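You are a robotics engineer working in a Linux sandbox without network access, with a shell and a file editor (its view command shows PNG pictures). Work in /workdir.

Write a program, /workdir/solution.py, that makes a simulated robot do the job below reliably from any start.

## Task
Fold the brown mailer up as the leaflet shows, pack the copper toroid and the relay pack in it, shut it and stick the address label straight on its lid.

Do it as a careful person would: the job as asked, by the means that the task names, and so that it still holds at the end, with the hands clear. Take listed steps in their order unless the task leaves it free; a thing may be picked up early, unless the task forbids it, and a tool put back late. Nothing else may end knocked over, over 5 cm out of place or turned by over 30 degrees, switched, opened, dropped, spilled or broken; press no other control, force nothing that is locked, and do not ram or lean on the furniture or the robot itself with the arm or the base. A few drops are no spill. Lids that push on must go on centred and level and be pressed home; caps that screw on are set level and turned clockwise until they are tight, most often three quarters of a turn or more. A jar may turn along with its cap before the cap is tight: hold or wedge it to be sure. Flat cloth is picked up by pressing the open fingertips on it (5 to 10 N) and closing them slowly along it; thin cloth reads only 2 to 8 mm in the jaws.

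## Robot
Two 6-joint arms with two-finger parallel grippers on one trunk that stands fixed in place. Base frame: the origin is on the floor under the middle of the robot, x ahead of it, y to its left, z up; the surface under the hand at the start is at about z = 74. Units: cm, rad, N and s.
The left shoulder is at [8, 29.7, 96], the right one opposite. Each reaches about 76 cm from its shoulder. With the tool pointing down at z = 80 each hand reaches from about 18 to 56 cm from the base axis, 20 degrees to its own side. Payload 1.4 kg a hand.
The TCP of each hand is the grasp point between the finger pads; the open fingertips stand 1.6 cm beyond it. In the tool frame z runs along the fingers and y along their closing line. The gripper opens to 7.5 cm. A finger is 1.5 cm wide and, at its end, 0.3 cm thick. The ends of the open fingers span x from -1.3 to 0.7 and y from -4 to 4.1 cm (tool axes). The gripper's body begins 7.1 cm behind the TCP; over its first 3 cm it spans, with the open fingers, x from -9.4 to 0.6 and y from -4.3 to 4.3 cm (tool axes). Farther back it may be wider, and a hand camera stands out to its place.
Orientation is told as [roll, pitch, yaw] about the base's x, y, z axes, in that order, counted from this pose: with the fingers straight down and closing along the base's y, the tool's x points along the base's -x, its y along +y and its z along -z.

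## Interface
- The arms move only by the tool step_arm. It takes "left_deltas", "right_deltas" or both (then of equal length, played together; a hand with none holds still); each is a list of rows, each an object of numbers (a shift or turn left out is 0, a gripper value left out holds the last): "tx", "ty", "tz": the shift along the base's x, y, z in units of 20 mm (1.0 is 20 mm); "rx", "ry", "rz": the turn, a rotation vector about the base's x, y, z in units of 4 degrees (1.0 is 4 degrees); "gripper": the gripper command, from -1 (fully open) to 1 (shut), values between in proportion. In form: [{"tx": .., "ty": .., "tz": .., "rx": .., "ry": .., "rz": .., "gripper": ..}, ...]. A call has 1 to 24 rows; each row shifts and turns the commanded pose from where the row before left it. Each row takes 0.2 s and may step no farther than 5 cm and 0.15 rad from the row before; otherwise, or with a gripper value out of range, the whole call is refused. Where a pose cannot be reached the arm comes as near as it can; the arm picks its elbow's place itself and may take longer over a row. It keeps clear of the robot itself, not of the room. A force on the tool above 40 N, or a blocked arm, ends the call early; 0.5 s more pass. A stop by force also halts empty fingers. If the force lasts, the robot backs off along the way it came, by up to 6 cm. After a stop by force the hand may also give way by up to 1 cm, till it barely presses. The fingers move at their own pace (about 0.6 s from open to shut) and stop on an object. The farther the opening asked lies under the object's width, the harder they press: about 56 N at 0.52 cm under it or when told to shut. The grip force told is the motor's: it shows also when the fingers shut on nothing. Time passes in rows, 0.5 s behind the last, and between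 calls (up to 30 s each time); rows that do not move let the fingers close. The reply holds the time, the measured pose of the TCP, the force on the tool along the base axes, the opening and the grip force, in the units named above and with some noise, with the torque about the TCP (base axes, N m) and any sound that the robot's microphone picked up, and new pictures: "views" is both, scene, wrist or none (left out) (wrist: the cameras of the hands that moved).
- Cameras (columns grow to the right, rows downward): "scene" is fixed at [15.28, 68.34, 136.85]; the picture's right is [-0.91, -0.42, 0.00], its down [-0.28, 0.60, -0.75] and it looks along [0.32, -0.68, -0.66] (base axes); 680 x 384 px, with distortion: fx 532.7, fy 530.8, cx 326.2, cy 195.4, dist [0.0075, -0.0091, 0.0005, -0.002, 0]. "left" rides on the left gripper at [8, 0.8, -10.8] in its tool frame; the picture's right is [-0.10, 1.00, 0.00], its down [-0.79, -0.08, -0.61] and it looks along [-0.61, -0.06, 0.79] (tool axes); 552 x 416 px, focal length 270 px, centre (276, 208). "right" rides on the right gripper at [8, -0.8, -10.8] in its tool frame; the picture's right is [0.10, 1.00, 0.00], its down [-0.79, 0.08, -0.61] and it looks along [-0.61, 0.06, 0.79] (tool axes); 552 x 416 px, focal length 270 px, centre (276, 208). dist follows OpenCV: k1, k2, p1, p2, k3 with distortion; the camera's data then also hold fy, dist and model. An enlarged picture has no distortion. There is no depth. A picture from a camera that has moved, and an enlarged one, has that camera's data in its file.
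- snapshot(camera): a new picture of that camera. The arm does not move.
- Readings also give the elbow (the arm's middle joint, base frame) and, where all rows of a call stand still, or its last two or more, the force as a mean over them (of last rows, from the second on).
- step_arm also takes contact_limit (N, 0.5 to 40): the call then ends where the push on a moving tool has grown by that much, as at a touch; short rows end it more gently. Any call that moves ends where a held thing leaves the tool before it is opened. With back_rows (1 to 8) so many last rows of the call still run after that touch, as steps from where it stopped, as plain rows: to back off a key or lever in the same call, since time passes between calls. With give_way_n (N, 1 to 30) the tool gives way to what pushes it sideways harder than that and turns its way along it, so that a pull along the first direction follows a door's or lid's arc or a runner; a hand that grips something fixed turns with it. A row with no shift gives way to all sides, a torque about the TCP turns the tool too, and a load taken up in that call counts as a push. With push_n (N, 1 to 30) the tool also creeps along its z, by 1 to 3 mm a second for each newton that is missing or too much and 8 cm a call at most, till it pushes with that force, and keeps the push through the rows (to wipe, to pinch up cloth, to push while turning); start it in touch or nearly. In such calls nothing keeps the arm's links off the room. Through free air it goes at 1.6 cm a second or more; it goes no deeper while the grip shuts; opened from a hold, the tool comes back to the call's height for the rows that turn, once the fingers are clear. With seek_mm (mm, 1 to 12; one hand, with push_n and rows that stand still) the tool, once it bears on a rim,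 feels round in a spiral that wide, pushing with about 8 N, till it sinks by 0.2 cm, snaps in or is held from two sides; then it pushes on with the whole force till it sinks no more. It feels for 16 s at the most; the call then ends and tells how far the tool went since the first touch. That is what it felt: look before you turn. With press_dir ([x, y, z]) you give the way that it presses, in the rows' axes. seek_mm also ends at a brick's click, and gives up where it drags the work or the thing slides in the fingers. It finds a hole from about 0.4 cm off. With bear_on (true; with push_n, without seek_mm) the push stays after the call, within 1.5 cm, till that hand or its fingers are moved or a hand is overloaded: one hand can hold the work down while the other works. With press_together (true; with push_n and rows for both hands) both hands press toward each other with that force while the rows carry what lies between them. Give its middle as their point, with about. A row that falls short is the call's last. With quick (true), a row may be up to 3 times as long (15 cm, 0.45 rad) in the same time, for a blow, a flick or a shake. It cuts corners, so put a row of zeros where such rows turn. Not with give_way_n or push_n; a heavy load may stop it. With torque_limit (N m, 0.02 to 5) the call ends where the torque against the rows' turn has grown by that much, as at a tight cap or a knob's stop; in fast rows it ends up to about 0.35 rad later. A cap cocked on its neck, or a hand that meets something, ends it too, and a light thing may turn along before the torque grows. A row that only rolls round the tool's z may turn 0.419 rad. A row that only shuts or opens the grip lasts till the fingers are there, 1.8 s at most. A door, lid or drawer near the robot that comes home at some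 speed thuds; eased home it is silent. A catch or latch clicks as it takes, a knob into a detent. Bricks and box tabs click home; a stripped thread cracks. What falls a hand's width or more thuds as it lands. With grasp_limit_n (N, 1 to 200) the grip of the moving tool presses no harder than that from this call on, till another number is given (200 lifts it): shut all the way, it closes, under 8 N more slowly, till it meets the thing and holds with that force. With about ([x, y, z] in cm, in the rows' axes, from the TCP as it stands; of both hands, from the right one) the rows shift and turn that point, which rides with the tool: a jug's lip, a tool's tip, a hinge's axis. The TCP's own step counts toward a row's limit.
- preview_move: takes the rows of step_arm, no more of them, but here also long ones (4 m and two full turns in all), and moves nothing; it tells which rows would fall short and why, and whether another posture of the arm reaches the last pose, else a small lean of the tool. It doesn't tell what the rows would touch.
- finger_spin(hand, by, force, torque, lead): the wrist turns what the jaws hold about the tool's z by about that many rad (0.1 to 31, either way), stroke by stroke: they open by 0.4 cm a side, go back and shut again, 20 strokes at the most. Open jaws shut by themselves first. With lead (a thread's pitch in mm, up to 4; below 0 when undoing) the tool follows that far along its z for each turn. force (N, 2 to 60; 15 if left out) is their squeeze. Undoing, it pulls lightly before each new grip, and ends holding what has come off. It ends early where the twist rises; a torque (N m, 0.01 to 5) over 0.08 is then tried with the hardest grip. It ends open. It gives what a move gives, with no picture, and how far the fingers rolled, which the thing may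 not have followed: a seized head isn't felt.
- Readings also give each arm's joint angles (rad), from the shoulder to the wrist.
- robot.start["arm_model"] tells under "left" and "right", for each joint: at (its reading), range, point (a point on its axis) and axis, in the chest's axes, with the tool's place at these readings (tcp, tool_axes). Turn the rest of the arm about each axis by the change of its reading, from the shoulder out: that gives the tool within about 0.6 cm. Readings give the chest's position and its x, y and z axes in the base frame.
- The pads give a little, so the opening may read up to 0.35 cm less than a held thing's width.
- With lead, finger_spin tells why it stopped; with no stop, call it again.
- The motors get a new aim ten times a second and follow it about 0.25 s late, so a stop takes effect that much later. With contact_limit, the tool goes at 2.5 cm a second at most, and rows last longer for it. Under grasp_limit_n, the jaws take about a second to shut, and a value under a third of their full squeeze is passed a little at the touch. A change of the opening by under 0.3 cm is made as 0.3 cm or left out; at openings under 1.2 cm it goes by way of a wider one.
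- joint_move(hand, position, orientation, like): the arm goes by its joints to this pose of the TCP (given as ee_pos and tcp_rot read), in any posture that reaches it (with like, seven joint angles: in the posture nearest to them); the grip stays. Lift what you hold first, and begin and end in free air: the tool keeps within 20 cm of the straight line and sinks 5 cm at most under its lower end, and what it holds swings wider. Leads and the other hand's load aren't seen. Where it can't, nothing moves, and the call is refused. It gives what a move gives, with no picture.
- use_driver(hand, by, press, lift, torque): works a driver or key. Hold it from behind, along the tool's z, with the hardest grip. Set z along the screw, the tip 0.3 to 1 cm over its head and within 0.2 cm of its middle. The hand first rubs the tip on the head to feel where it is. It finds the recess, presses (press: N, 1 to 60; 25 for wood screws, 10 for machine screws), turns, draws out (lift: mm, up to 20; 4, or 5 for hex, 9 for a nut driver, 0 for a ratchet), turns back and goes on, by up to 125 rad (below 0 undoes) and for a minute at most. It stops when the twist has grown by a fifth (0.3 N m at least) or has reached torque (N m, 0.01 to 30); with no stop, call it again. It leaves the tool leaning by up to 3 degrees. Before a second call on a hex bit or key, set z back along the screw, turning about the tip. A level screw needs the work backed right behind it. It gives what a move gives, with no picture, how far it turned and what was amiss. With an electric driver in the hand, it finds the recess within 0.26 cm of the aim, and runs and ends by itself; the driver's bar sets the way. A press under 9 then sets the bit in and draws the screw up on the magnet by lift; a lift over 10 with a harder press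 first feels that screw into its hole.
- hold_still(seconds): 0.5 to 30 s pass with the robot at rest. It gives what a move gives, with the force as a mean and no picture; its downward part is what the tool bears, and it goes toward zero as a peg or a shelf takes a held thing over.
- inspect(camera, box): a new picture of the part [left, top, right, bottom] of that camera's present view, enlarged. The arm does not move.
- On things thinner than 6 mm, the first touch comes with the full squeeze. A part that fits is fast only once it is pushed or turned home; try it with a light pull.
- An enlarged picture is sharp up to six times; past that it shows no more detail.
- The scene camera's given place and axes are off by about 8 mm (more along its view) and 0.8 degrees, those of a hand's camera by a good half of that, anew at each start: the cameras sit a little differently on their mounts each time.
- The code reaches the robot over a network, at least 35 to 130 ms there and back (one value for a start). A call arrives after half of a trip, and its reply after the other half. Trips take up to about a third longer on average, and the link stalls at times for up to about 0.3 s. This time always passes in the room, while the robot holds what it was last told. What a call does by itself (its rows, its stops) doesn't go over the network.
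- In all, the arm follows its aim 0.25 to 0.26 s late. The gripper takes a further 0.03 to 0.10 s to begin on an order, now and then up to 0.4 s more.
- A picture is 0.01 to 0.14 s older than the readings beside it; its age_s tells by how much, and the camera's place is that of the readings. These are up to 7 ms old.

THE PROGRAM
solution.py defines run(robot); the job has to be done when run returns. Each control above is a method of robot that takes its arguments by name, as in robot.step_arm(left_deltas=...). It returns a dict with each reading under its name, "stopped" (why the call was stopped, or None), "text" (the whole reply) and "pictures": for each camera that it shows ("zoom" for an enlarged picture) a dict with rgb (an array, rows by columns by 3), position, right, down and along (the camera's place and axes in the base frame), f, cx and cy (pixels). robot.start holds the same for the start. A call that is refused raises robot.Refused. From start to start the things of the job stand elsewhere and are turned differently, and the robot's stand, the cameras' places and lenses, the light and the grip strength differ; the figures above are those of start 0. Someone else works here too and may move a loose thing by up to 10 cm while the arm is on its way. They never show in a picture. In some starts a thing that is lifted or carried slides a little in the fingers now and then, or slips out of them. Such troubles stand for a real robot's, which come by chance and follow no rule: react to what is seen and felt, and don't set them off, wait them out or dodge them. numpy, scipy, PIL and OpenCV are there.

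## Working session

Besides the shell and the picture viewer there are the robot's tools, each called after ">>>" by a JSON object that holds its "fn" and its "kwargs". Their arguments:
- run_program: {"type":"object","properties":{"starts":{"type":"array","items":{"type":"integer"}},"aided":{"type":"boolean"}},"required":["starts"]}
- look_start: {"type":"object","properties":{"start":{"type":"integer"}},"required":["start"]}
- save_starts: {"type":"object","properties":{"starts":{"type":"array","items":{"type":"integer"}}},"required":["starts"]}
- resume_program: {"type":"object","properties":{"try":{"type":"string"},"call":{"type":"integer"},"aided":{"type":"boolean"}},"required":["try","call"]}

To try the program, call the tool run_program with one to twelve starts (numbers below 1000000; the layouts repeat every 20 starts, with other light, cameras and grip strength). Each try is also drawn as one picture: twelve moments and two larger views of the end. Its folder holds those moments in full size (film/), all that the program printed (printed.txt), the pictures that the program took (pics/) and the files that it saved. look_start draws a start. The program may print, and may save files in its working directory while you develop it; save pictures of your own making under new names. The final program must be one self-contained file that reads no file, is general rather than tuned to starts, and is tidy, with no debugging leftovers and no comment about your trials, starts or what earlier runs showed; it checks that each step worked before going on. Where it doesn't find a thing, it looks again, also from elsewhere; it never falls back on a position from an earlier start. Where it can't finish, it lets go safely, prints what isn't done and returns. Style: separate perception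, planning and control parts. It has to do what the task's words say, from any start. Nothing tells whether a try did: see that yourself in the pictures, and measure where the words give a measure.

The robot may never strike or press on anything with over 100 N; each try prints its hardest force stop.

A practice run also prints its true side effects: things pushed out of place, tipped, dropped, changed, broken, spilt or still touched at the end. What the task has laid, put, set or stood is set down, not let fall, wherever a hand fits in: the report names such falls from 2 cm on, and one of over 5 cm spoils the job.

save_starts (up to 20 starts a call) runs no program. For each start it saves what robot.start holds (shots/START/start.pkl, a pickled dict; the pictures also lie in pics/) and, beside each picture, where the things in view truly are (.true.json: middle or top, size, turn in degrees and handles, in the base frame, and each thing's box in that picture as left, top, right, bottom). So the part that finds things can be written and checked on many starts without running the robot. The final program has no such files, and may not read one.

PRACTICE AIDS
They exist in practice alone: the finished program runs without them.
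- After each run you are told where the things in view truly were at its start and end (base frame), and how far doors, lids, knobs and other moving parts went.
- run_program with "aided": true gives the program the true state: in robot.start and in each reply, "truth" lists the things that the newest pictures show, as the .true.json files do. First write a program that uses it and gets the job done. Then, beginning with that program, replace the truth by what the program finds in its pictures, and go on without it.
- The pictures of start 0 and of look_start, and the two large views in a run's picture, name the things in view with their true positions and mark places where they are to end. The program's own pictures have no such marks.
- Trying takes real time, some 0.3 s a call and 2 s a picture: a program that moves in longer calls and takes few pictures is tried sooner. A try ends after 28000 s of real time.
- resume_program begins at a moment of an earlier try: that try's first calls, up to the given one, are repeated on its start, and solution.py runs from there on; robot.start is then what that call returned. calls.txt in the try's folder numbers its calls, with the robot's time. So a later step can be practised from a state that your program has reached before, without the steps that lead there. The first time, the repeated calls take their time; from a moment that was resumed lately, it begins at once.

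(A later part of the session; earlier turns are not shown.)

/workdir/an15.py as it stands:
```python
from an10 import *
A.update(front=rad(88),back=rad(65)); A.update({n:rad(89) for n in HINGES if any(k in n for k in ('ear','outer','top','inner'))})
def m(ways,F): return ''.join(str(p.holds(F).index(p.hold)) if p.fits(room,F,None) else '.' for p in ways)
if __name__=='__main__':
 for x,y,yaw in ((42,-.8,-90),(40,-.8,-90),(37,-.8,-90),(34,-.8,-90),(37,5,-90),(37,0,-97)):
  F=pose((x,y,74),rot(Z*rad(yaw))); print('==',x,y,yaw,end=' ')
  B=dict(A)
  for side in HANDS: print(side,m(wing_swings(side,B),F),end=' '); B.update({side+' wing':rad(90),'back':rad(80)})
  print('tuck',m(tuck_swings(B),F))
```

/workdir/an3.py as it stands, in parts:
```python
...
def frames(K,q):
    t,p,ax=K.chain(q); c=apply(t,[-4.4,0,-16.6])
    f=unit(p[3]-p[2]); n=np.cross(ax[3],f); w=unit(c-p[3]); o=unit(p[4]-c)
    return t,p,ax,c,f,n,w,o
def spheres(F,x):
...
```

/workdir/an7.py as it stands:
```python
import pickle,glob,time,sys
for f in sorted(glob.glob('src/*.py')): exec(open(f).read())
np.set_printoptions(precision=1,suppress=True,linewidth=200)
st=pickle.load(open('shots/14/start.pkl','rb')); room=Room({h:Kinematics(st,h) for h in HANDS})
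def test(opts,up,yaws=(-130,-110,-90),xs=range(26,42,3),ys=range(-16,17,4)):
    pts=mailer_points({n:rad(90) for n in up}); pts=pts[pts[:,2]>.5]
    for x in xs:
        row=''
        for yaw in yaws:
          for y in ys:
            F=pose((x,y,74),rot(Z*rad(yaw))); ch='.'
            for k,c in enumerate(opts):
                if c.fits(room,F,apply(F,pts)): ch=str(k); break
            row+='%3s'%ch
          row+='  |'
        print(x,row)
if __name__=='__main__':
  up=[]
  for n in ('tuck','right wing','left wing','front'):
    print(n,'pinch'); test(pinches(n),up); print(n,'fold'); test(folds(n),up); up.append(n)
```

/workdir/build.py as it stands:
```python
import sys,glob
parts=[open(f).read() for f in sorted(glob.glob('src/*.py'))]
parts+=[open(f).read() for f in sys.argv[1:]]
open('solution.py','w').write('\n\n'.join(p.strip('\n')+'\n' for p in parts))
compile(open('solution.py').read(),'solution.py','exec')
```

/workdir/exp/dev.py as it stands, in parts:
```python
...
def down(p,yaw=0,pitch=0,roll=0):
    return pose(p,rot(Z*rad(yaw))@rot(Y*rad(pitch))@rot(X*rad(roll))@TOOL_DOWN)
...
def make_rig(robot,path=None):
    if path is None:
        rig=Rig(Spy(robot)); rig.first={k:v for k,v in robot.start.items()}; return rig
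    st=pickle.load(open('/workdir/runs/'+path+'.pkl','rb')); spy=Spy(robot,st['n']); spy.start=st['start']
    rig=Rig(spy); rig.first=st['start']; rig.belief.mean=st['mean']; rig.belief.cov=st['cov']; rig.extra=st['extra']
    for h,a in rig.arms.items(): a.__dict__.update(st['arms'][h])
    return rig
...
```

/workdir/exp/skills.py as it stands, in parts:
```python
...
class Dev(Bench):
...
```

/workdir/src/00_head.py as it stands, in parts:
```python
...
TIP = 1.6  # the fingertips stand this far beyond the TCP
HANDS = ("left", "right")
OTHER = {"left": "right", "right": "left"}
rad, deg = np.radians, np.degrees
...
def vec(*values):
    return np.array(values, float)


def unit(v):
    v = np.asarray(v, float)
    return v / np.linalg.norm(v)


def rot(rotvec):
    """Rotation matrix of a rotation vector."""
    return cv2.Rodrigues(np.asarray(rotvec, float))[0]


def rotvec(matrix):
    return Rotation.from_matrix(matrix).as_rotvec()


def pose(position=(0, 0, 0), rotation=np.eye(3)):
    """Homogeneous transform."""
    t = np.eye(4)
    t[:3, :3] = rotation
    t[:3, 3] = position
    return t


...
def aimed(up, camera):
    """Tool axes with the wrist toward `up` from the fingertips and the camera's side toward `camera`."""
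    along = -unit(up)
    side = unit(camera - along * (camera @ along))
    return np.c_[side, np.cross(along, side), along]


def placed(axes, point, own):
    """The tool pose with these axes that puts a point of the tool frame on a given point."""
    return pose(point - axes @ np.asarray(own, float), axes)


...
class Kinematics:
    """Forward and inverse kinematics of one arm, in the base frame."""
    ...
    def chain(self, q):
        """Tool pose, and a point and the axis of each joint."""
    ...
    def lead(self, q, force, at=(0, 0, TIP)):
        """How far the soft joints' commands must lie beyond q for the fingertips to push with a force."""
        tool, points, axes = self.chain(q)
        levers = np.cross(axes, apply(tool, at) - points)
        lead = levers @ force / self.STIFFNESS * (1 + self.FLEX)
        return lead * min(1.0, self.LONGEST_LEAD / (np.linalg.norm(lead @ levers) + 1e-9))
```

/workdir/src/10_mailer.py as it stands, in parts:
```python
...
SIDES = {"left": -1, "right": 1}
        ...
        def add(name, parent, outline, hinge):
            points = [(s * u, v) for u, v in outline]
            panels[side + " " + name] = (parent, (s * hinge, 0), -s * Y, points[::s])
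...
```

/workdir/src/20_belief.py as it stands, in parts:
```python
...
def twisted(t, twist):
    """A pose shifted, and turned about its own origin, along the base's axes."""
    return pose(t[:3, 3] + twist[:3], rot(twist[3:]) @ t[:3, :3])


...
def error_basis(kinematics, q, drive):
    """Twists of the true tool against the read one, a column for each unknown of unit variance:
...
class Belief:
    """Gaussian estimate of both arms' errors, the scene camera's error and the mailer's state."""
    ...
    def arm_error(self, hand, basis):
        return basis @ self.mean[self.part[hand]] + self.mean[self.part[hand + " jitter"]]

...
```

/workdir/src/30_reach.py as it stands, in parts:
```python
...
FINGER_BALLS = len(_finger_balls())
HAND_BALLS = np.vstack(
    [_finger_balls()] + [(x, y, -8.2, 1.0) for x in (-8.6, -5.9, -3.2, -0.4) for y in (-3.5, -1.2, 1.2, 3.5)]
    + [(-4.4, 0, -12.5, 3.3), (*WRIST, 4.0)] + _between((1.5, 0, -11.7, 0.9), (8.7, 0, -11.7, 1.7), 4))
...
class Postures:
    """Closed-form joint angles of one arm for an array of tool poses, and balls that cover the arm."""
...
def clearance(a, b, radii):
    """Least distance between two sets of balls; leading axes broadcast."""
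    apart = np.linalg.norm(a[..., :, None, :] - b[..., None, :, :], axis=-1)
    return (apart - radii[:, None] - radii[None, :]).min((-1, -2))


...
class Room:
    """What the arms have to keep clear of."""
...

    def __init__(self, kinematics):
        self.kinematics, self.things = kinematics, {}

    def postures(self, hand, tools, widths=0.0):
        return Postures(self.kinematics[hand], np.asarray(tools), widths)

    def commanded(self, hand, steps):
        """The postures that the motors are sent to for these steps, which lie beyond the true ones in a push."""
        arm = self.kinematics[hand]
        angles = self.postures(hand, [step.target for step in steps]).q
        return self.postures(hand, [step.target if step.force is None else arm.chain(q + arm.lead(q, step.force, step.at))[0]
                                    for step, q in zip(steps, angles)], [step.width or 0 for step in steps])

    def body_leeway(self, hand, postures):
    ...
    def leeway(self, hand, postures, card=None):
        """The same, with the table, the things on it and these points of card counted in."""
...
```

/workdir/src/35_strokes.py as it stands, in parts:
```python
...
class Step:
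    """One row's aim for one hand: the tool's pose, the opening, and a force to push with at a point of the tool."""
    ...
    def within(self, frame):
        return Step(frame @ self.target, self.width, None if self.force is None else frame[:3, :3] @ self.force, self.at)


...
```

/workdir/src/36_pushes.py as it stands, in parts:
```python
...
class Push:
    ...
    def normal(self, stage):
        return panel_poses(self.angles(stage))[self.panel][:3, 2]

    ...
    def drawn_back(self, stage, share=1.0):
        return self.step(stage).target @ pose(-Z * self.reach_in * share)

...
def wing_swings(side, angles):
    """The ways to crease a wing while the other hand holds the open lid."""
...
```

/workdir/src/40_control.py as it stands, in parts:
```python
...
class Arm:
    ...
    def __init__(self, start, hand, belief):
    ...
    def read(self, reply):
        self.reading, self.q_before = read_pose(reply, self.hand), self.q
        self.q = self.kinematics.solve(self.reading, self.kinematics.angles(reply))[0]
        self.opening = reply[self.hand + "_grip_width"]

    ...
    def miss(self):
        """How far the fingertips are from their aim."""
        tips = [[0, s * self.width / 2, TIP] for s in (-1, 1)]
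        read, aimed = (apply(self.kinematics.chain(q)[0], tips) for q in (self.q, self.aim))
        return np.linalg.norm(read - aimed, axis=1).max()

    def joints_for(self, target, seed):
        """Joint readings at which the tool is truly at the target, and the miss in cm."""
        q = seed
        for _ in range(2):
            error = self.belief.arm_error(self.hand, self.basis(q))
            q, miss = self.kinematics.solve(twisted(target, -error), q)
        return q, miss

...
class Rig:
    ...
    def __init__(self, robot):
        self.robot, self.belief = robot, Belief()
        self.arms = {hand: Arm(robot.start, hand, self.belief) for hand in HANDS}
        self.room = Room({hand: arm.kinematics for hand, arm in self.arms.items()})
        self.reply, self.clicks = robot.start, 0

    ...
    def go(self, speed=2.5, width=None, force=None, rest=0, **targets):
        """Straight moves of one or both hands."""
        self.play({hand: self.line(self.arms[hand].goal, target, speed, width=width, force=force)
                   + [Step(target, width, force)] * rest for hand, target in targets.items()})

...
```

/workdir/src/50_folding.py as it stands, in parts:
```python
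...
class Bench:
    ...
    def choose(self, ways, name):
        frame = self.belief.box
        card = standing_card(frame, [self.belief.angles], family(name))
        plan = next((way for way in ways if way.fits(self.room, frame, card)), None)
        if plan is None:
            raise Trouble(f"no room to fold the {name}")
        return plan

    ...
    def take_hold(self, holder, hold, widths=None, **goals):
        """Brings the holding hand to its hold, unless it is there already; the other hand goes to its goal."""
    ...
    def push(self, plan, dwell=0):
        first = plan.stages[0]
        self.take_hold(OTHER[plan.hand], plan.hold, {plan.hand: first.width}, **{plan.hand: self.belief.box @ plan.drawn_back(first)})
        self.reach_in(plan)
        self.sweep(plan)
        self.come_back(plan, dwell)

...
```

```bash
cd /workdir && python3 - <<'E'
p='src/30_reach.py'; s=open(p).read()
s=s.replace('''    def __init__(self, kinematics):
        self.kinematics, self.things = kinematics, {}
''','''    def __init__(self, kinematics, belief):
        self.kinematics, self.belief, self.things = kinematics, belief, {}
''')
s=s.replace('''        """The postures that the motors are sent to for these steps, which lie beyond the true ones in a push."""
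        arm = self.kinematics[hand]
        angles = self.postures(hand, [step.target for step in steps]).q
        return self.postures(hand, [step.target if step.force is None else arm.chain(q + arm.lead(q, step.force, step.at))[0]
                                    for step, q in zip(steps, angles)], [step.width or 0 for step in steps])
''','''        """The postures that the motors are sent to for these steps: off by the arm's errors, and farther in a push."""
        arm, tools = self.kinematics[hand], []
        for step, q in zip(steps, self.postures(hand, [step.target for step in steps]).q):
            tool = step.target if step.force is None else arm.chain(q + arm.lead(q, step.force, step.at))[0]
            tools.append(twisted(tool, -self.belief.arm_error(hand, error_basis(arm, q, 0))))
        return self.postures(hand, tools, [step.width or 0 for step in steps])
''')
open(p,'w').write(s)
p='src/40_control.py'; s=open(p).read()
s=s.replace("Room({hand: arm.kinematics for hand, arm in self.arms.items()})","Room({hand: arm.kinematics for hand, arm in self.arms.items()}, self.belief)")
open(p,'w').write(s)
p='an7.py'; s=open(p).read()
s=s.replace("for h in HANDS})","for h in HANDS},Belief())")
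open(p,'w').write(s)
E
cat > an18.py <<'E'
from an15 import *
ck=pickle.load(open('runs/081_start14/left_rolled.pkl','rb'))
F=pose((39.95,-.87,74),rot(Z*rad(-89.8)))
for use in (0,1):
    room.belief.mean=ck['mean']*use
    for end in (140,144):
        p=list(wing_swings('left',A))[2]; p.stages[-1].angles['left wing']=end
        W=room.commanded('left',[p.step(p.stages[-1]).within(F)])
        for h in p.holds(F):
            H=room.commanded('right',[Step(h.tool,0,h.force).within(F)])
            d=np.linalg.norm(W.centres[0][:,None]-H.centres[0][None],axis=-1)-W.radii[:,None]-W.radii[None]
            i,j=np.unravel_index(d.argmin(),d.shape); print(use,end,d.min().round(2),i,j,HAND_BALLS[i] if i<len(HAND_BALLS) else '',HAND_BALLS[j] if j<len(HAND_BALLS) else '')
print(len(HAND_BALLS))
E
python3 an18.py; cat an3.py | head -60; tail -5 runs/082_start14/calls.txt
```

```text
0 140 3.58 78 41  [-6.2  1.1 -6.1  1.1]
0 140 4.59 58 23 [-0.4 -3.5 -8.2  1. ] [-0.5  0.2  1.3  0.3]
0 144 2.98 78 41  [-6.2  1.1 -6.1  1.1]
0 144 4.07 78 41  [-6.2  1.1 -6.1  1.1]
1 140 3.34 78 41  [-6.2  1.1 -6.1  1.1]
1 140 4.01 58 23 [-0.4 -3.5 -8.2  1. ] [-0.5  0.2  1.3  0.3]
1 144 2.71 78 41  [-6.2  1.1 -6.1  1.1]
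1 144 3.59 58 23 [-0.4 -3.5 -8.2  1. ] [-0.5  0.2  1.3  0.3]
68
import pickle,glob,re
for f in sorted(glob.glob('src/*.py')): exec(open(f).read())
np.set_printoptions(precision=2,suppress=True,linewidth=200)
S,start=pickle.load(open('coll.pkl','rb')); KR=Kinematics(start,'right'); KL=Kinematics(start,'left')
def frames(K,q):
    t,p,ax=K.chain(q); c=apply(t,[-4.4,0,-16.6])
    f=unit(p[3]-p[2]); n=np.cross(ax[3],f); w=unit(c-p[3]); o=unit(p[4]-c)
    return t,p,ax,c,f,n,w,o
def spheres(F,x):
    t,p,ax,c,f,n,w,o=F; P=[];R=[]
    def cap(a,b,r,k):
        for s in np.linspace(0,1,k): P.append(a+s*(b-a)); R.append(r)
    cap(p[3]-20*f+x[0]*n,p[3]-3*f+x[1]*n,x[2],8)
    cap(p[3]-x[3]*ax[3],p[3]+x[3]*ax[3],x[4],3)
    cap(p[3]+x[5]*o+2*w,c+x[6]*o,x[7],3)
    cap(c-x[8]*o,c+x[9]*o,x[10],3)
    cap(apply(t,[-4.4,0,-16]),apply(t,[-4.4,0,-10]),x[11],4)
    for xx in np.linspace(-4.4-x[12],-4.4+x[13],4): cap(apply(t,[xx,-x[14],x[16]]),apply(t,[xx,x[14],x[16]]),x[15],4)
    cap(apply(t,[x[17],0,-6]),apply(t,[0,0,1]),x[18],5); cap(apply(t,[x[19],0,-6]),apply(t,[0,0,1]),x[18],6)
    cap(apply(t,[3,0,-11.7]),apply(t,[8.7,0,-11.7]),x[20],3)
    return np.array(P),np.array(R)
x0=vec(3,0,3.2,1,3.8,3,4,2.5,0.5,2,3.8,3.8,3.5,3.5,3,2.3,-8.7,-.5,1.2,-7,1)
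FS=[(frames(KL,a),frames(KR,b)) for a,b,h in S]; hit=np.array([s[2] for s in S])>0
def dist(x,arg=False):
    out=[]
    for A,B in FS:
        P,R=spheres(A,x);Q,T=spheres(B,x); D=np.linalg.norm(P[:,None]-Q[None],axis=2)-R[:,None]-T[None]
        out.append(np.unravel_index(D.argmin(),D.shape) if arg else D.min())
    return np.array(out)
def res(x):
    d=dist(x); return np.r_[np.where(hit,d,np.minimum(d,0)),(x-x0)*.15]
r=least_squares(res,x0,loss='cauchy',f_scale=.4,max_nfev=25); x=r.x; print(x0);print(x); d=dist(x)
print(np.percentile(d[hit],[0,2,5,10,25,50,75,90,95,98,100])); print(np.sort(d[~hit])[:8])
a=dist(x,True); print([(tuple(int(v) for v in a[i]),round(float(d[i]),1)) for i in np.flatnonzero(hit&(abs(d)>1))])
np.save('collx.npy',x)
295 437.3 s step_arm
296 437.4 s inspect
297 442.0 s step_arm
298 442.1 s inspect
299 446.4 s step_arm
```

View /workdir/runs/082_start14/film.png

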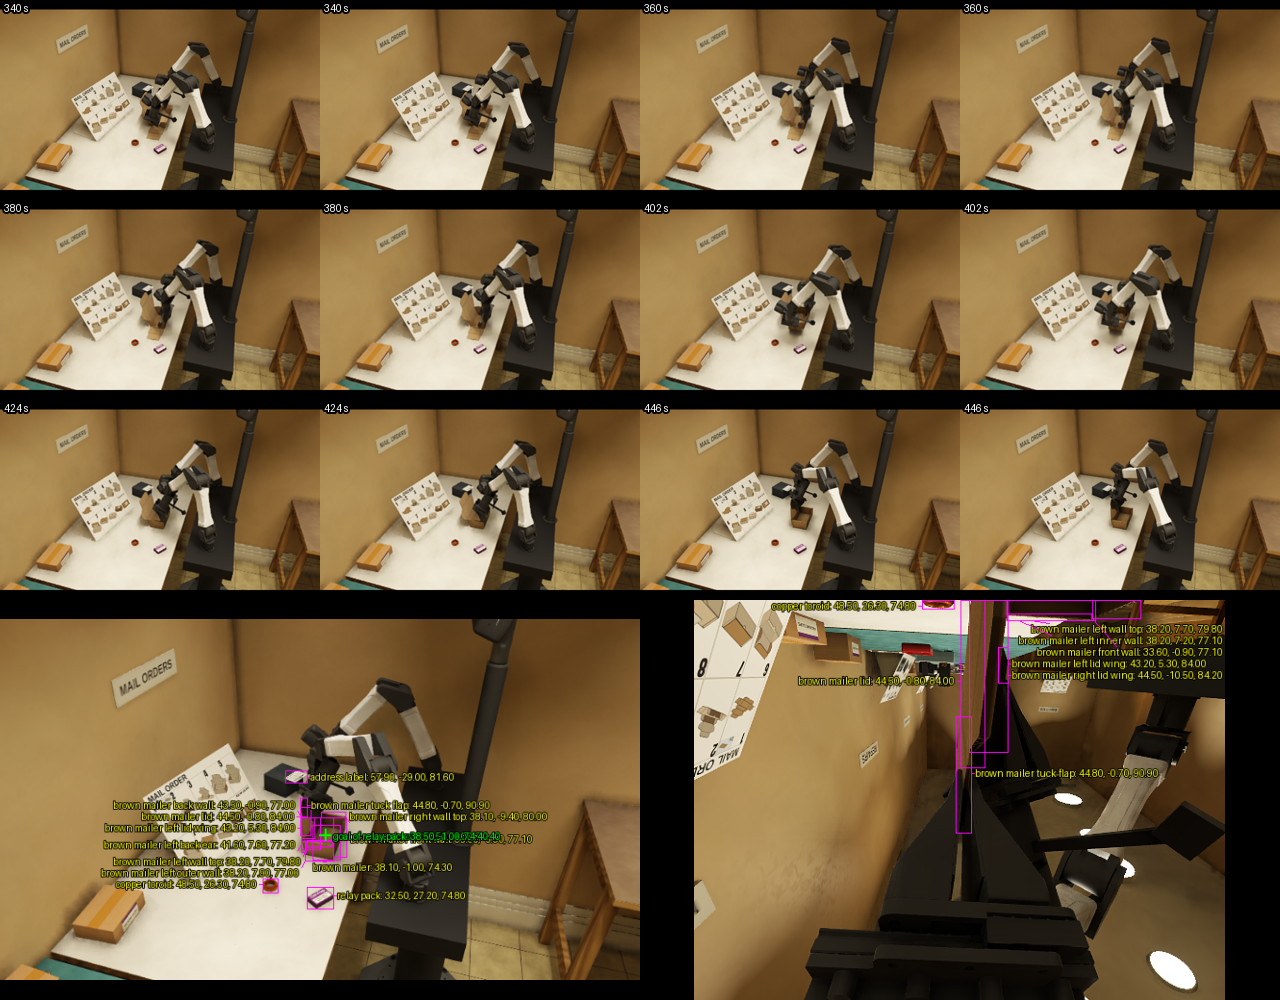

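```bash
cd /workdir && cat > an19.py <<'E'
from an15 import *
src=open('an3.py').read(); exec(src[src.index('def frames'):src.index('FS=')])
x=np.load('collx.npy'); np.set_printoptions(precision=2); print(x)
ck=pickle.load(open('runs/081_start14/left_rolled.pkl','rb')); room.belief.mean=ck['mean']
F=pose((39.95,-.87,74),rot(Z*rad(-89.8)))
for end in (138,141,144):
    p=list(wing_swings('left',A))[2]; p.stages[-1].angles['left wing']=end
    W=room.commanded('left',[p.step(p.stages[-1]).within(F)]); h=p.holds(F)[0]; H=room.commanded('right',[Step(h.tool,0,h.force).within(F)])
    P,R=spheres(frames(room.kinematics['left'],W.q[0]),x); Q,T=spheres(frames(room.kinematics['right'],H.q[0]),x)
    D=np.linalg.norm(P[:,None]-Q[None],axis=2)-R[:,None]-T[None]; print(end,D.min(),np.unravel_index(D.argmin(),D.shape),deg(W.q[0]),deg(H.q[0]))
S,start=pickle.load(open('coll.pkl','rb')); print(len(S),sum(s[2]>0 for s in S))
KR=Kinematics(start,'right'); KL=Kinematics(start,'left')
d=np.array([clearance(Postures(KL,KL.chain(a)[0],7.5).centres,Postures(KR,KR.chain(b)[0],7.5).centres,W.radii) for a,b,h in S]); hit=np.array([s[2] for s in S])>0
print(np.percentile(d[hit],[0,5,25,50,75,90,95,98,100]))
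E
python3 an19.py; grep -l preview exp/*.py; cat $(grep -l "coll.pkl" exp/*.py | head -1)
```

```text
[ 2.19 -0.71  0.58  1.13  4.33  5.18  6.21  3.7   0.89  0.72  3.66  1.38  4.62  2.99  4.15  0.35 -8.13  0.06  0.36 -5.69  0.77]
138 4.028465103471267 (np.int64(13), np.int64(24)) [ 44.83  44.1   70.55  67.13 125.23  94.18] [  9.72  29.43 110.76   2.62  15.33 -46.34]
141 3.705671285185843 (np.int64(13), np.int64(24)) [ 44.78  46.22  66.89  70.72 125.09  97.7 ] [  9.72  29.43 110.76   2.62  15.33 -46.34]
144 3.4214871628336723 (np.int64(13), np.int64(23)) [ 44.69  48.44  63.02  74.38 124.85 101.16] [  9.72  29.43 110.76   2.62  15.33 -46.34]
285 196
[-2.52 -1.74 -1.23 -0.66 -0.13  0.27  0.6   0.75  1.38]
exp/e17.py
exp/e19.py
exp/e8.py
```

```bash
cd /workdir && cat exp/e19.py; grep -n "coll.pkl" *.py; sed -n 1,40p an2.py
```

```text
def run(robot):
    rig=make_rig(robot,'011_start14/cal'); rng=np.random.default_rng(1); R=rig.arms['right']; data=[]
    def rows(a,ts):
        out=[];c=a.command
        for t in ts:
            d=(t[:3,3]-c[:3,3])/2; r=deg(rotvec(t[:3,:3]@c[:3,:3].T))/4; out.append(dict(zip(("tx","ty","tz","rx","ry","rz"),map(float,np.r_[d,r])))); c=t
        return out
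    rig.go(speed=4,width=0,left=down([34,50,96],0),right=down([34,-15,90],30))
    while len(data)<220:
        t=down([32,rng.uniform(-50,15),rng.choice([76,76,78,82,88,94])],rng.uniform(-30,130)); t[:3,:3]=rot(rad([rng.uniform(-20,40),rng.uniform(-35,25),0]))@t[:3,:3]
        ts=np.array([pose(t[:3,3]-X*d,t[:3,:3]) for d in np.arange(0,20,1.)])
        if Postures(R.kinematics,ts).margin[:12].min()<.05: continue
        data.append(dict(ts=ts,text=robot.preview_move(right_deltas=rows(R,ts))['text']))
    pickle.dump(dict(data=data,start=rig.first),open('log.pkl','wb'))
an19.py:11:S,start=pickle.load(open('coll.pkl','rb')); print(len(S),sum(s[2]>0 for s in S))
an2.py:14:print(C); pickle.dump((S,d['start']),open('coll.pkl','wb'))
an3.py:4:S,start=pickle.load(open('coll.pkl','rb')); KR=Kinematics(start,'right'); KL=Kinematics(start,'left')
an5.py:4:S,start=pickle.load(open('coll.pkl','rb')); KR=Kinematics(start,'right'); KL=Kinematics(start,'left')
import pickle,glob,re
for f in sorted(glob.glob('src/*.py')): exec(open(f).read())
np.set_printoptions(precision=2,suppress=True,linewidth=200)
d=pickle.load(open('runs/027_start14/log.pkl','rb')); KR=Kinematics(d['start'],'right'); KL=Kinematics(d['start'],'left')
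S=[];import collections; C=collections.Counter()
for e in d['data']:
    m=re.search(r'\(row (\d+): ([^;]*); short by ([\d.]+) cm and ([\d.]+)',e['text'])
    C[m.group(2) if m else e['text'][:40]]+=1
    q=KR.rest
    if m and 'other arm' in m.group(2) and int(m.group(1))>1 and float(m.group(4))<.03:
        t=e['ts'][int(m.group(1))-1].copy(); t[1,3]-=float(m.group(3)); q,ms=KR.solve(t,q,80); S.append((KL.solve(e['lcmd'],e['ql'])[0],q,1))
    elif not m:
        q,ms=KR.solve(e['ts'][-1],q,80); S.append((KL.solve(e['lcmd'],e['ql'])[0],q,0))
print(C); pickle.dump((S,d['start']),open('coll.pkl','wb'))
def segs(K,q):
    t,p,ax=K.chain(q); return {'upper':(p[1],p[2]),'fore':(p[2],p[3]),'w1':(p[3],p[4]),'w2':(p[4],p[5]),'motor':(p[5],apply(t,[-4.4,0,-8])),'fing':(apply(t,[-4.4,0,-8]),t[:3,3]),'cam':(apply(t,[8,0,-11]),apply(t,[8,0,-11.1]))}
def sd(a,b):
    s=np.linspace(0,1,25)[:,None]; A=a[0]+s*(a[1]-a[0]);B=b[0]+s*(b[1]-b[0]); return np.linalg.norm(A[:,None]-B[None],axis=2).min()
names=None;D=[]
for ql,qr,hit in S:
    A=segs(KL,ql);B=segs(KR,qr); names=[(a,b) for a in A for b in B]; D.append([sd(A[a],B[b]) for a,b in names])
D=np.array(D); hit=np.array([s[2] for s in S])>0; n=7
print(list(A)); print(D.min(0).reshape(n,n)); print(np.percentile(D[hit],5,axis=0).reshape(n,n))
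t,p,ax=KR.chain(KR.rest); print(apply(inv(t),p))
```

```bash
cd /workdir && cat > exp/e48.py <<'E'
def run(robot):
    rig=make_rig(robot,'011_start14/cal'); rng=np.random.default_rng(2); data=[]; room=rig.room
    def rows(a,ts):
        out=[];c=a.command
        for t in ts:
            d=(t[:3,3]-c[:3,3])/2; r=deg(rotvec(t[:3,:3]@c[:3,:3].T))/4; out.append(dict(zip(("tx","ty","tz","rx","ry","rz"),map(float,np.r_[d,r])))); c=t
        return out
    rig.go(speed=4,width=0,left=down([36,30,92],0),right=down([36,-30,92],0))
    def rand(h,tip):
        s=-SIDES[h]
        up=rot(-X*s*rad(rng.uniform(-30,85)))@rot(Y*rad(rng.uniform(-45,20)))@Z
        return placed(aimed(up,rng.normal(size=3)),tip,(0,0,TIP))
    while len(data)<900:
        c=vec(rng.uniform(33,44),rng.uniform(-5,5),0)
        T={h:rand(h,c+[rng.uniform(-6,6),0,rng.uniform(76,95)]) for h in HANDS}
        ys=np.arange(22,-6,-.5)
        seq={h:np.array([pose(Y*-SIDES[h]*y)@T[h] for y in ys]) for h in HANDS}
        P={h:room.postures(h,seq[h]) for h in HANDS}
        cl=clearance(P['left'].centres,P['right'].centres,P['left'].radii)
        if cl[0]<8 or cl.min()>-1.5: continue
        a=np.argmax(cl<8); b=min(np.argmax(cl<-1.5),a+21)
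        if min(room.leeway(h,P[h])[a:b+1].min() for h in HANDS)<1: continue
        ts={h:[seq[h][max(0,a-8)]]+list(seq[h][a:b+1]) for h in HANDS}
        try: text=robot.preview_move(**{h+'_deltas':rows(rig.arms[h],ts[h]) for h in HANDS})['text']
        except robot.Refused as e: text='refused '+str(e)
        data.append(dict(ts=ts,text=text))
    pickle.dump(dict(data=data,start=rig.first),open('log.pkl','wb'))
    for d in data[:4]: print(d['text'][:500])
E
python3 build.py exp/dev.py exp/skills.py exp/e48.py
```

```text
(no output)
```

>>> {"fn": "resume_program", "kwargs": {"try": "011_start14", "call": 32}}

```text
start 14: the program ran to its end; ended at 239 s after 901 calls; force stops 0; side effects: none; picture: runs/083_start14/film.png
truly, at the start (base frame, cm): brown mailer middle [38.2, 2.4, 74.1], turned -85.0 degrees; copper toroid middle [48.5, 26.3, 74.8], turned 20.0 degrees; brown mailer inside top [38.6, 2.4, 74.3], turned -85.0 degrees; relay pack middle [32.5, 27.2, 74.8], turned -124.0 degrees; address label middle [57.9, -29.0, 81.6], turned -109.0 degrees; brown mailer left wall top middle [36.9, 17.1, 74.1], turned to -0.0 degrees (shut 90.0, open 0.0); brown mailer left inner wall middle [36.7, 20.1, 74.1], turned to -0.0 degrees (shut 90.0, open 0.0); brown mailer left outer wall middle [37.2, 14.0, 74.1], turned to -0.0 degrees (shut 90.0, open 0.0); brown mailer right front ear middle [32.0, -8.7, 74.1], turned to -0.0 degrees (shut 90.0, open 0.0); brown mailer left front ear middle [30.2, 12.1, 74.1], turned to -0.0 degrees (shut 90.0, open 0.0); brown mailer front wall middle [31.0, 1.7, 74.1], turned to 0.0 degrees (shut 90.0, open 0.0); brown mailer left back ear middle [44.5, 13.4, 74.1], turned to 0.0 degrees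 (shut 90.0, open 0.0); brown mailer right outer wall middle [39.3, -9.2, 74.1], turned to -0.0 degrees (shut 90.0, open 0.0); brown mailer right wall top middle [39.5, -12.4, 74.1], turned to -0.0 degrees (shut 90.0, open 0.0); brown mailer right inner wall middle [39.8, -15.4, 74.1], turned to -0.0 degrees (shut 90.0, open 0.0); brown mailer left lid wing middle [51.8, 13.3, 74.1], turned to 0.0 degrees (shut 90.0, open 0.0)
truly, at the end (base frame, cm): brown mailer middle [38.2, 2.4, 74.1], turned -85.0 degrees; copper toroid middle [48.5, 26.3, 74.8], turned 20.0 degrees; brown mailer inside top [38.6, 2.4, 74.3], turned -85.0 degrees; relay pack middle [32.5, 27.2, 74.8], turned -124.0 degrees; address label middle [57.9, -29.0, 81.6], turned -109.0 degrees; brown mailer left inner wall middle [36.7, 20.1, 74.1], turned to -0.0 degrees (shut 90.0, open 0.0); brown mailer left wall top middle [36.9, 17.1, 74.1], turned to -0.0 degrees (shut 90.0, open 0.0); brown mailer right inner wall middle [39.8, -15.4, 74.1], turned to -0.0 degrees (shut 90.0, open 0.0); brown mailer left outer wall middle [37.2, 14.0, 74.1], turned to -0.0 degrees (shut 90.0, open 0.0); brown mailer right wall top middle [39.5, -12.4, 74.1], turned to -0.0 degrees (shut 90.0, open 0.0); brown mailer left back ear middle [44.5, 13.4, 74.1], turned to 0.0 degrees (shut 90.0, open 0.0); brown mailer left front ear middle [30.2, 12.1, 74.1], turned to -0.0 degrees (shut 90.0, open 0.0); brown mailer right outer wall middle [39.3, -9.2, 74.1], turned to -0.0 degrees (shut 90.0, open 0.0); brown mailer right front ear middle [32.0, -8.7, 74.1], turned to -0.0 degrees (shut 90.0, open 0.0); brown mailer left lid wing middle [51.8, 13.3, 74.1], turned to 0.0 degrees (shut 90.0, open 0.0); label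 feeder middle [63.3, -30.9, 77.7], turned -109.0 degrees
truly, parts that move: brown mailer left wall top turns from 90 (shut) to 0 (open) degrees: -0 at the start, -0 to -0 on the way, -0 at the end; brown mailer left inner wall turns from 90 (shut) to 0 (open) degrees: -0 at the start, -0 to -0 on the way, -0 at the end; brown mailer left outer wall turns from 90 (shut) to 0 (open) degrees: -0 at the start, -0 to -0 on the way, -0 at the end; brown mailer right front ear turns from 90 (shut) to 0 (open) degrees: -0 at the start, -0 to -0 on the way, -0 at the end; brown mailer left front ear turns from 90 (shut) to 0 (open) degrees: -0 at the start, -0 to -0 on the way, -0 at the end; brown mailer front wall turns from 90 (shut) to 0 (open) degrees: 0 at the start, 0 to 0 on the way, 0 at the end; brown mailer left back ear turns from 90 (shut) to 0 (open) degrees: 0 at the start, 0 to 0 on the way, 0 at the end; brown mailer right outer wall turns from 90 (shut) to 0 (open) degrees: -0 at the start, -0 to -0 on the way, -0 at the end
every row is in reach
every row is in reach
every row is in reach
every row is in reach
```

```bash
cd /workdir && cat > an20.py <<'E'
from an7 import *
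import collections
d=pickle.load(open('runs/083_start14/log.pkl','rb')); room=Room({h:Kinematics(d['start'],h) for h in HANDS},Belief())
C=collections.Counter(); out=[]
for e in d['data']:
    ms=re.findall(r'\(row (\d+): ([^;]*); short by ([\d.]+) cm and ([\d.]+)',e['text'])
    C[tuple(m[1] for m in ms) if ms else e['text'][:40]]+=1
print(C)
k=0
for e in d['data']:
    if 'other' in e['text'] and k<6: print(len(e['ts']['left']),e['text'][:600]); k+=1
E
python3 an20.py
```

```text
Counter({'every row is in reach': 701, ('the arm would meet the other arm',): 194, ('joint 6 at its end (1 is at the shoulder)',): 2, ('the arm would meet the other arm', 'the arm would meet the other arm'): 2, ('joint 4 at its end (1 is at the shoulder)',): 1})
19 left hand would fall short: row 19 (row 19: the arm would meet the other arm; short by 0.4 cm and 0.0 rad; another posture of the arm reaches the last pose)
18 left hand would fall short: row 17 (row 17: the arm would meet the other arm; short by 0.4 cm and 0.0 rad; another posture of the arm reaches the last pose)
15 left hand would fall short: row 13 (row 13: the arm would meet the other arm; short by 0.5 cm and 0.0 rad; another posture of the arm reaches the last pose)
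11 left hand would fall short: row 9 (row 9: the arm would meet the other arm; short by 0.4 cm and 0.0 rad; another posture of the arm reaches the last pose)
14 left hand would fall short: row 10 (row 10: the arm would meet the other arm; short by 0.5 cm and 0.0 rad; another posture of the arm reaches the last pose)
12 right hand would fall short: row 10 (row 10: the arm would meet the other arm; short by 0.5 cm and 0.0 rad; another posture of the arm reaches the last pose)
```

```bash
cd /workdir && cat >> an20.py <<'E'
print('----')
hits=[];miss=[]
for e in d['data']:
    m=re.search(r'(left|right) hand would fall short: .*?\(row (\d+): the arm would meet the other arm; short by ([\d.]+) cm and ([\d.]+)',e['text'])
    P={h:room.postures(h,np.array(e['ts'][h])) for h in HANDS}; cl=clearance(P['left'].centres,P['right'].centres,P['left'].radii)
    if m: hits.append((int(m[2]),len(cl),cl[int(m[2])-1],float(m[3]),float(m[4]),m[1]=='left'))
    elif 'every' in e['text']: miss.append(cl.min())
hits=np.array(hits); print(np.percentile(hits[:,2],[0,5,25,50,75,90,95,98,100]),np.percentile(miss,[0,5,25,50,75,95,100])); print(hits[np.argsort(-hits[:,2])[:25]], hits[:,5].mean())
E
python3 an20.py | sed -n '/----/,$p'
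```

```text
----
[-2.5 -1.9 -1.2 -0.7 -0.2  0.4  0.5  1.   1.3] [-2.5 -2.3 -2.  -1.8 -1.6 -1.5  1.2]
[[12.  16.   1.3  0.5  0.   1. ]
 [11.  15.   1.2  0.4  0.   1. ]
 [ 8.  11.   1.2  0.5  0.   1. ]
 [10.  14.   1.1  0.5  0.   1. ]
 [ 9.  12.   1.   0.4  0.   1. ]
 [13.  17.   0.9  0.4  0.   1. ]
 [11.  15.   0.9  0.5  0.   1. ]
 [ 9.  12.   0.6  0.5  0.   0. ]
 [14.  20.   0.5  0.6  0.   0. ]
 [15.  20.   0.5  0.4  0.   1. ]
 [12.  16.   0.5  0.5  0.   0. ]
 [13.  16.   0.5  0.4  0.   1. ]
 [ 8.  10.   0.5  0.3  0.   1. ]
 [10.  13.   0.5  0.4  0.   1. ]
 [10.  14.   0.5  0.5  0.   1. ]
 [ 9.  12.   0.5  0.3  0.   1. ]
 [12.  21.   0.4  0.5  0.   0. ]
 [12.  23.   0.4  0.5  0.   1. ]
 [11.  14.   0.4  0.5  0.   0. ]
 [11.  15.   0.4  0.5  0.   0. ]
 [ 8.  10.   0.4  0.4  0.   1. ]
 [13.  19.   0.4  0.4  0.   1. ]
 [13.  17.   0.4  0.4  0.   1. ]
 [11.  14.   0.4  0.5  0.   1. ]
 [10.  18.   0.3  0.4  0.   1. ]] 0.7857142857142857
```

```bash
cd /workdir && cat > exp/e49.py <<'E'
def run(robot):
    rig=make_rig(robot,'081_start14/left_rolled'); b=Dev(rig); A=lambda:rig.belief.angles; room=rig.room
    def rows(a,ts):
        out=[];c=a.command
        for t in ts:
            d=(t[:3,3]-c[:3,3])/2; r=deg(rotvec(t[:3,:3]@c[:3,:3].T))/4; out.append(dict(zip(("tx","ty","tz","rx","ry","rz"),map(float,np.r_[d,r])))); c=t
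        return out
    plan=b.choose(wing_swings('left',A()),'left wing'); print(plan.stages[-1].angles)
    hand, (first, gripped) = plan.hand, plan.stages[:2]
    b.take_hold(OTHER[hand], plan.hold, {hand: first.width}, **{hand: b.belief.box @ plan.drawn_back(first)})
    F=b.belief.box; L,R=rig.arms['left'],rig.arms['right']
    ts=[]
    for a in np.arange(30,165,6):
        st=plan.stages[-1]; st.angles['left wing']=a; t=F@plan.step(st).target
        q,_=L.joints_for(t,room.postures('left',t).q); ts.append(L.kinematics.chain(q)[0])
    P=room.postures('left',np.array(ts))
    for name,Q in (('cmd',R.command),('read',R.reading)):
        H=room.postures('right',Q); print(name,Q[:3,3],deg(H.q),clearance(P.centres,H.centres,H.radii))
    print(deg(R.q))
    print(robot.preview_move(left_deltas=rows(L,ts))['text'])
    for shift in ([0,-2,0],[0,0,-2],[2,0,0],[0,-5,0]):
        print(shift,robot.preview_move(left_deltas=rows(L,ts),right_deltas=rows(R,[pose(shift)@R.command]*len(ts)))['text'])
    pickle.dump(dict(ts=ts,R=R.command),open('log.pkl','wb'))
E
python3 build.py exp/dev.py exp/skills.py exp/e49.py
```

```text
(no output)
```

>>> {"fn": "resume_program", "kwargs": {"try": "081_start14", "call": 289, "aided": true}}

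```text
start 14: the program ran to its end; ended at 435 s after 9 calls; force stops 0; side effects: order flap is still touched; picture: runs/084_start14/film.png
truly, at the start (base frame, cm): brown mailer middle [38.2, 2.4, 74.1], turned -85.0 degrees; copper toroid middle [48.5, 26.3, 74.8], turned 20.0 degrees; brown mailer inside top [38.6, 2.4, 74.3], turned -85.0 degrees; relay pack middle [32.5, 27.2, 74.8], turned -124.0 degrees; address label middle [57.9, -29.0, 81.6], turned -109.0 degrees; brown mailer left wall top middle [36.9, 17.1, 74.1], turned to -0.0 degrees (shut 90.0, open 0.0); brown mailer left inner wall middle [36.7, 20.1, 74.1], turned to -0.0 degrees (shut 90.0, open 0.0); brown mailer left outer wall middle [37.2, 14.0, 74.1], turned to -0.0 degrees (shut 90.0, open 0.0); brown mailer right front ear middle [32.0, -8.7, 74.1], turned to -0.0 degrees (shut 90.0, open 0.0); brown mailer left front ear middle [30.2, 12.1, 74.1], turned to -0.0 degrees (shut 90.0, open 0.0); brown mailer front wall middle [31.0, 1.7, 74.1], turned to 0.0 degrees (shut 90.0, open 0.0); brown mailer left back ear middle [44.5, 13.4, 74.1], turned to 0.0 degrees (shut 90.0, open 0.0); brown mailer right outer wall middle [39.3, -9.2, 74.1], turned to -0.0 degrees (shut 90.0, open 0.0); brown mailer right wall top middle [39.5, -12.4, 74.1], turned to -0.0 degrees (shut 90.0, open 0.0); brown mailer right inner wall middle [39.8, -15.4, 74.1], turned to -0.0 degrees (shut 90.0, open 0.0); brown mailer left lid wing middle [51.8, 13.3, 74.1], turned to 0.0 degrees (shut 90.0, open 0.0)
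truly, at the end (base frame, cm): brown mailer middle [37.4, -1.1, 74.3], turned -91.0 degrees; copper toroid middle [48.5, 26.3, 74.8], turned 20.0 degrees; brown mailer inside top [37.8, -1.1, 74.4], turned -91.0 degrees; relay pack middle [32.5, 27.2, 74.8], turned -124.0 degrees; address label middle [57.9, -29.0, 81.6], turned -109.0 degrees; brown mailer tuck flap middle [45.1, -0.9, 90.8], turned to 6.9 degrees (shut 90.0, open 0.0); brown mailer right lid wing middle [44.2, -10.7, 84.1], turned to -1.4 degrees (shut 90.0, open 0.0); brown mailer left lid wing middle [44.4, 8.7, 83.8], turned to 0.0 degrees (shut 90.0, open 0.0); brown mailer lid middle [44.3, -1.0, 84.0], turned to 8.0 degrees (shut 90.0, open 0.0); brown mailer right wall top middle [37.3, -9.5, 80.1], turned to 85.8 degrees (shut 90.0, open 0.0); brown mailer right back ear middle [40.8, -9.6, 77.5], turned to 89.2 degrees (shut 90.0, open 0.0); brown mailer left wall top middle [37.5, 7.6, 79.8], turned to 82.1 degrees (shut 90.0, open 0.0); brown mailer left back ear middle [41.0, 7.5, 77.2], turned to 89.2 degrees (shut 90.0, open 0.0); brown mailer back wall middle [42.8, -1.1, 77.0], turned to 73.2 degrees (shut 90.0, open 0.0); brown mailer right inner wall middle [37.3, -9.1, 77.4], turned to 93.5 degrees (shut 90.0, open 0.0); brown mailer left outer wall middle [37.5, 7.8, 77.0], turned to 89.5 degrees (shut 90.0, open 0.0)
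truly, parts that move: brown mailer left wall top turns from 90 (shut) to 0 (open) degrees: -0 at the start, -0 to 82.1 on the way, 82.1 at the end; brown mailer left inner wall turns from 90 (shut) to 0 (open) degrees: -0 at the start, -0 to 97.1 on the way, 97.1 at the end; brown mailer left outer wall turns from 90 (shut) to 0 (open) degrees: -0 at the start, -0 to 89.5 on the way, 89.5 at the end; brown mailer right front ear turns from 90 (shut) to 0 (open) degrees: -0 at the start, -0 to -0 on the way, -0 at the end; brown mailer left front ear turns from 90 (shut) to 0 (open) degrees: -0 at the start, -0 to 89.4 on the way, 89.4 at the end; brown mailer front wall turns from 90 (shut) to 0 (open) degrees: 0 at the start, 0 to 89.4 on the way, 89.4 at the end; brown mailer left back ear turns from 90 (shut) to 0 (open) degrees: 0 at the start, 0 to 89.2 on the way, 89.2 at the end; brown mailer right outer wall turns from 90 (shut) to 0 (open) degrees: -0 at the start, -0 to 89.5 on the way, 89.5 at the end
{'back': 88, 'left wing': 144}
1 look n 109 box 39.93 -0.78 -89.9 true [40.1, -0.9, 74.1] -89.0 0 back=65/65 lbe=89/89 lfe=89/89 li=97/97 lo=89/89 lt=82/82 rbe=89/89 ri=93/93 rt=85/85 rg=-1/-1 tuck=1/1 t 430.2
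cmd [44.4  -7.69 90.65] [ 10.39  27.43 113.62  -1.65  16.62 -46.26] [14.06 13.72 13.37 13.02 12.68 12.33 12.   11.68 11.37 10.85 10.35  9.74  9.02  8.32  7.44  6.31  5.16  4.16  3.15  2.24  1.55  1.   -1.15]
read [44.43 -7.74 90.78] [  9.91  28.35 113.17  -2.68  14.56 -44.61] [14.04 13.69 13.34 12.99 12.64 12.29 11.96 11.63 11.33 10.82 10.31  9.73  9.    8.29  7.44  6.49  5.53  4.47  3.4   2.47  1.75  1.25 -1.07]
[  9.91  28.29 113.17  -2.57  14.55 -44.65]
left hand would fall short: row 21, 22, 23 (row 21: the arm would meet the other arm; short by 0.7 cm and 0.14 rad; no clear posture reaches the last pose from here; it does with the tool turned by [-0.209, -0.105, -0.122] rad about the base axes)
[0, -2, 0] left hand would fall short: row 23 (row 23: the arm would meet the other arm; short by 2.5 cm and 0.105 rad; no clear posture reaches the last pose from here; it does with the tool turned by [-0.209, -0.105, -0.122] rad about the base axes)
[0, 0, -2] left hand would fall short: row 22, 23 (row 22: the arm would meet the other arm; short by 0.8 cm and 0.07 rad; no clear posture reaches the last pose from here; it does with the tool turned by [-0.209, -0.105, -0.122] rad about the base axes)
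[2, 0, 0] left hand would fall short: row 21, 22, 23 (row 21: the arm would meet the other arm; short by 0.4 cm and 0.07 rad; no clear posture reaches the last pose from here; it does with the tool turned by [-0.209, -0.105, -0.122] rad about the base axes)
[0, -5, 0] every row is in reach
```

```bash
cd /workdir && cat > an20.py <<'E'
from an7 import *
import collections
d=pickle.load(open('runs/083_start14/log.pkl','rb')); room=Room({h:Kinematics(d['start'],h) for h in HANDS},Belief())
n=len(HAND_BALLS); kind=['fing']*FINGER_BALLS+['rail']*16+['motor','wrist']+['cam']*4+['fore']*6+['j4']*2+['j5a','j5b','j5c']
H=collections.defaultdict(list); M=collections.defaultdict(list)
for e in d['data']:
    m=re.search(r'(left|right) hand would fall short: .*?\(row (\d+): the arm would meet the other arm; short by ([\d.]+) cm and ([\d.]+)',e['text'])
    if not m and 'every' not in e['text']: continue
    r=int(m[2])-1 if m else -1
    P={h:room.postures(h,np.array(e['ts'][h][r])) for h in HANDS}
    D=np.linalg.norm(P['left'].centres[:,None]-P['right'].centres[None],axis=-1)-P['left'].radii[:,None]-P['left'].radii[None]
    i,j=np.unravel_index(D.argmin(),D.shape); (H if m else M)[tuple(sorted((kind[i],kind[j])))].append(D.min())
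for k in sorted(set(H)|set(M)): print(k,'hits',len(H[k]),np.round(np.percentile(H[k],[0,50,100]),1) if H[k] else '','miss',len(M[k]),np.round(np.percentile(M[k],[0,50]),1) if M[k] else '')
L=pickle.load(open('runs/084_start14/log.pkl','rb'))
P=room.postures('left',L['ts'][19]); Q=room.postures('right',L['R'])
D=np.linalg.norm(P.centres[:,None]-Q.centres[None],axis=-1)-P.radii[:,None]-P.radii[None]
seen=set()
for f in np.argsort(D.ravel())[:600]:
    i,j=np.unravel_index(f,D.shape)
    if (kind[i],kind[j]) not in seen: seen.add((kind[i],kind[j])); print(kind[i],kind[j],i,j,D[i,j].round(1),unit(Q.centres[j]-P.centres[i]))
E
python3 an20.py
```

```text
('cam', 'cam') hits 1 [-0.5 -0.5 -0.5] miss 7 [-1.9 -1.5]
('cam', 'fing') hits 5 [-1.7 -1.6 -1.4] miss 27 [-2.2 -1.8]
('cam', 'fore') hits 0  miss 1 [-1.8 -1.8]
('cam', 'j4') hits 2 [-1.7 -1.1 -0.5] miss 2 [-2.1 -2. ]
('cam', 'j5a') hits 1 [-1.2 -1.2 -1.2] miss 8 [-2.4 -1.7]
('cam', 'j5b') hits 3 [-1.4 -0.6 -0.5] miss 11 [-2.1 -1.9]
('cam', 'j5c') hits 9 [-1.8 -1.   0.4] miss 30 [-2.4 -1.9]
('cam', 'motor') hits 4 [-2.5 -2.1 -1.3] miss 20 [-2.4 -1.9]
('cam', 'rail') hits 4 [-1.9 -1.  -0.8] miss 52 [-2.2 -1.7]
('cam', 'wrist') hits 3 [-1.3 -0.4 -0.4] miss 13 [-2.3 -1.9]
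('fing', 'fing') hits 2 [-0.7 -0.5 -0.4] miss 43 [-2.  -1.6]
('fing', 'j4') hits 0  miss 2 [-2. -2.]
('fing', 'j5a') hits 1 [0.2 0.2 0.2] miss 4 [-1.8 -1.6]
('fing', 'j5b') hits 0  miss 5 [-2.3 -1.9]
('fing', 'j5c') hits 13 [-0.8  0.5  1.2] miss 36 [-2.4 -1.9]
('fing', 'motor') hits 10 [-1.9 -1.6 -1. ] miss 21 [-2.4 -1.8]
('fing', 'rail') hits 43 [-1.6 -1.   1.3] miss 66 [-1.9 -1.6]
('fing', 'wrist') hits 1 [-1. -1. -1.] miss 9 [-2.3 -2. ]
('fore', 'j4') hits 0  miss 1 [-1.6 -1.6]
('fore', 'j5a') hits 2 [-2.  -1.9 -1.9] miss 2 [-1.7 -0.6]
('fore', 'j5b') hits 1 [-1. -1. -1.] miss 4 [-1.9 -1.6]
('fore', 'j5c') hits 1 [0.5 0.5 0.5] miss 9 [-2.2 -1.8]
('j4', 'j4') hits 0  miss 1 [-1.8 -1.8]
('j4', 'j5a') hits 1 [-2.3 -2.3 -2.3] miss 10 [-2.4 -1.9]
('j4', 'j5b') hits 3 [-0.5 -0.3 -0.1] miss 10 [-2.4 -1.9]
('j4', 'j5c') hits 12 [-1.2 -0.4  0.4] miss 38 [-2.5 -1.8]
('j4', 'rail') hits 7 [-0.9  0.   1.1] miss 13 [-2.4 -1.8]
('j4', 'wrist') hits 0  miss 1 [-0.5 -0.5]
('j5a', 'j5a') hits 0  miss 2 [-2.2 -2.2]
('j5a', 'j5b') hits 0  miss 2 [-2.3 -2.1]
('j5a', 'j5c') hits 7 [-1.3 -1.2 -0.2] miss 21 [-2.4 -1.7]
('j5a', 'rail') hits 6 [-1.7 -0.9 -0.4] miss 22 [-2.5 -1.8]
('j5a', 'wrist') hits 2 [-1.4 -1.1 -0.8] miss 4 [-2.3 -1.8]
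('j5b', 'j5c') hits 10 [-0.9 -0.2  0.4] miss 34 [-2.5 -2. ]
('j5b', 'rail') hits 2 [-0.5 -0.1  0.2] miss 15 [-2.3 -1.9]
('j5b', 'wrist') hits 1 [-0.5 -0.5 -0.5] miss 0 
('j5c', 'j5c') hits 9 [-1.2 -0.7  0.5] miss 32 [-2.5 -2. ]
('j5c', 'motor') hits 1 [0.9 0.9 0.9] miss 6 [-2.3 -1.9]
('j5c', 'rail') hits 17 [-1.3 -0.1  0.6] miss 58 [-2.5 -1.8]
('j5c', 'wrist') hits 3 [-1.2 -1.  -0.8] miss 9 [-2.4 -2.1]
('motor', 'rail') hits 3 [-1.9 -1.5 -0.9] miss 12 [-2.3 -1.8]
('rail', 'rail') hits 4 [-1.7 -0.8 -0.5] miss 30 [-1.9 -1.6]
('rail', 'wrist') hits 2 [-0.6 -0.5 -0.4] miss 8 [-2.3 -1.9]
j5c fing 78 41 2.2 [ 0.1 -0.8 -0.6]
j5c rail 78 48 2.6 [ 0.1 -1.  -0.2]
rail fing 58 23 3.3 [ 0.4 -0.7 -0.6]
j5b rail 77 48 3.7 [ 0.1 -0.9 -0.5]
j5b fing 77 41 4.2 [ 0.1 -0.6 -0.8]
fing fing 22 23 5.1 [ 0.5 -0.9 -0.2]
j5a rail 76 48 5.4 [ 0.1 -0.7 -0.7]
j5c motor 78 62 6.2 [ 0.1 -0.9 -0.3]
j5a fing 76 41 6.5 [ 0.1 -0.5 -0.8]
cam fing 65 30 6.6 [ 0.9 -0.4 -0. ]
wrist rail 63 49 6.9 [ 0.2 -1.  -0.2]
wrist fing 63 37 6.9 [ 0.4 -0.7 -0.5]
cam rail 67 61 6.9 [ 0.7 -0.7  0.2]
motor fing 62 30 7.0 [ 0.4 -0.8 -0.5]
j5b motor 77 62 7.5 [ 0.1 -0.9 -0.5]
```

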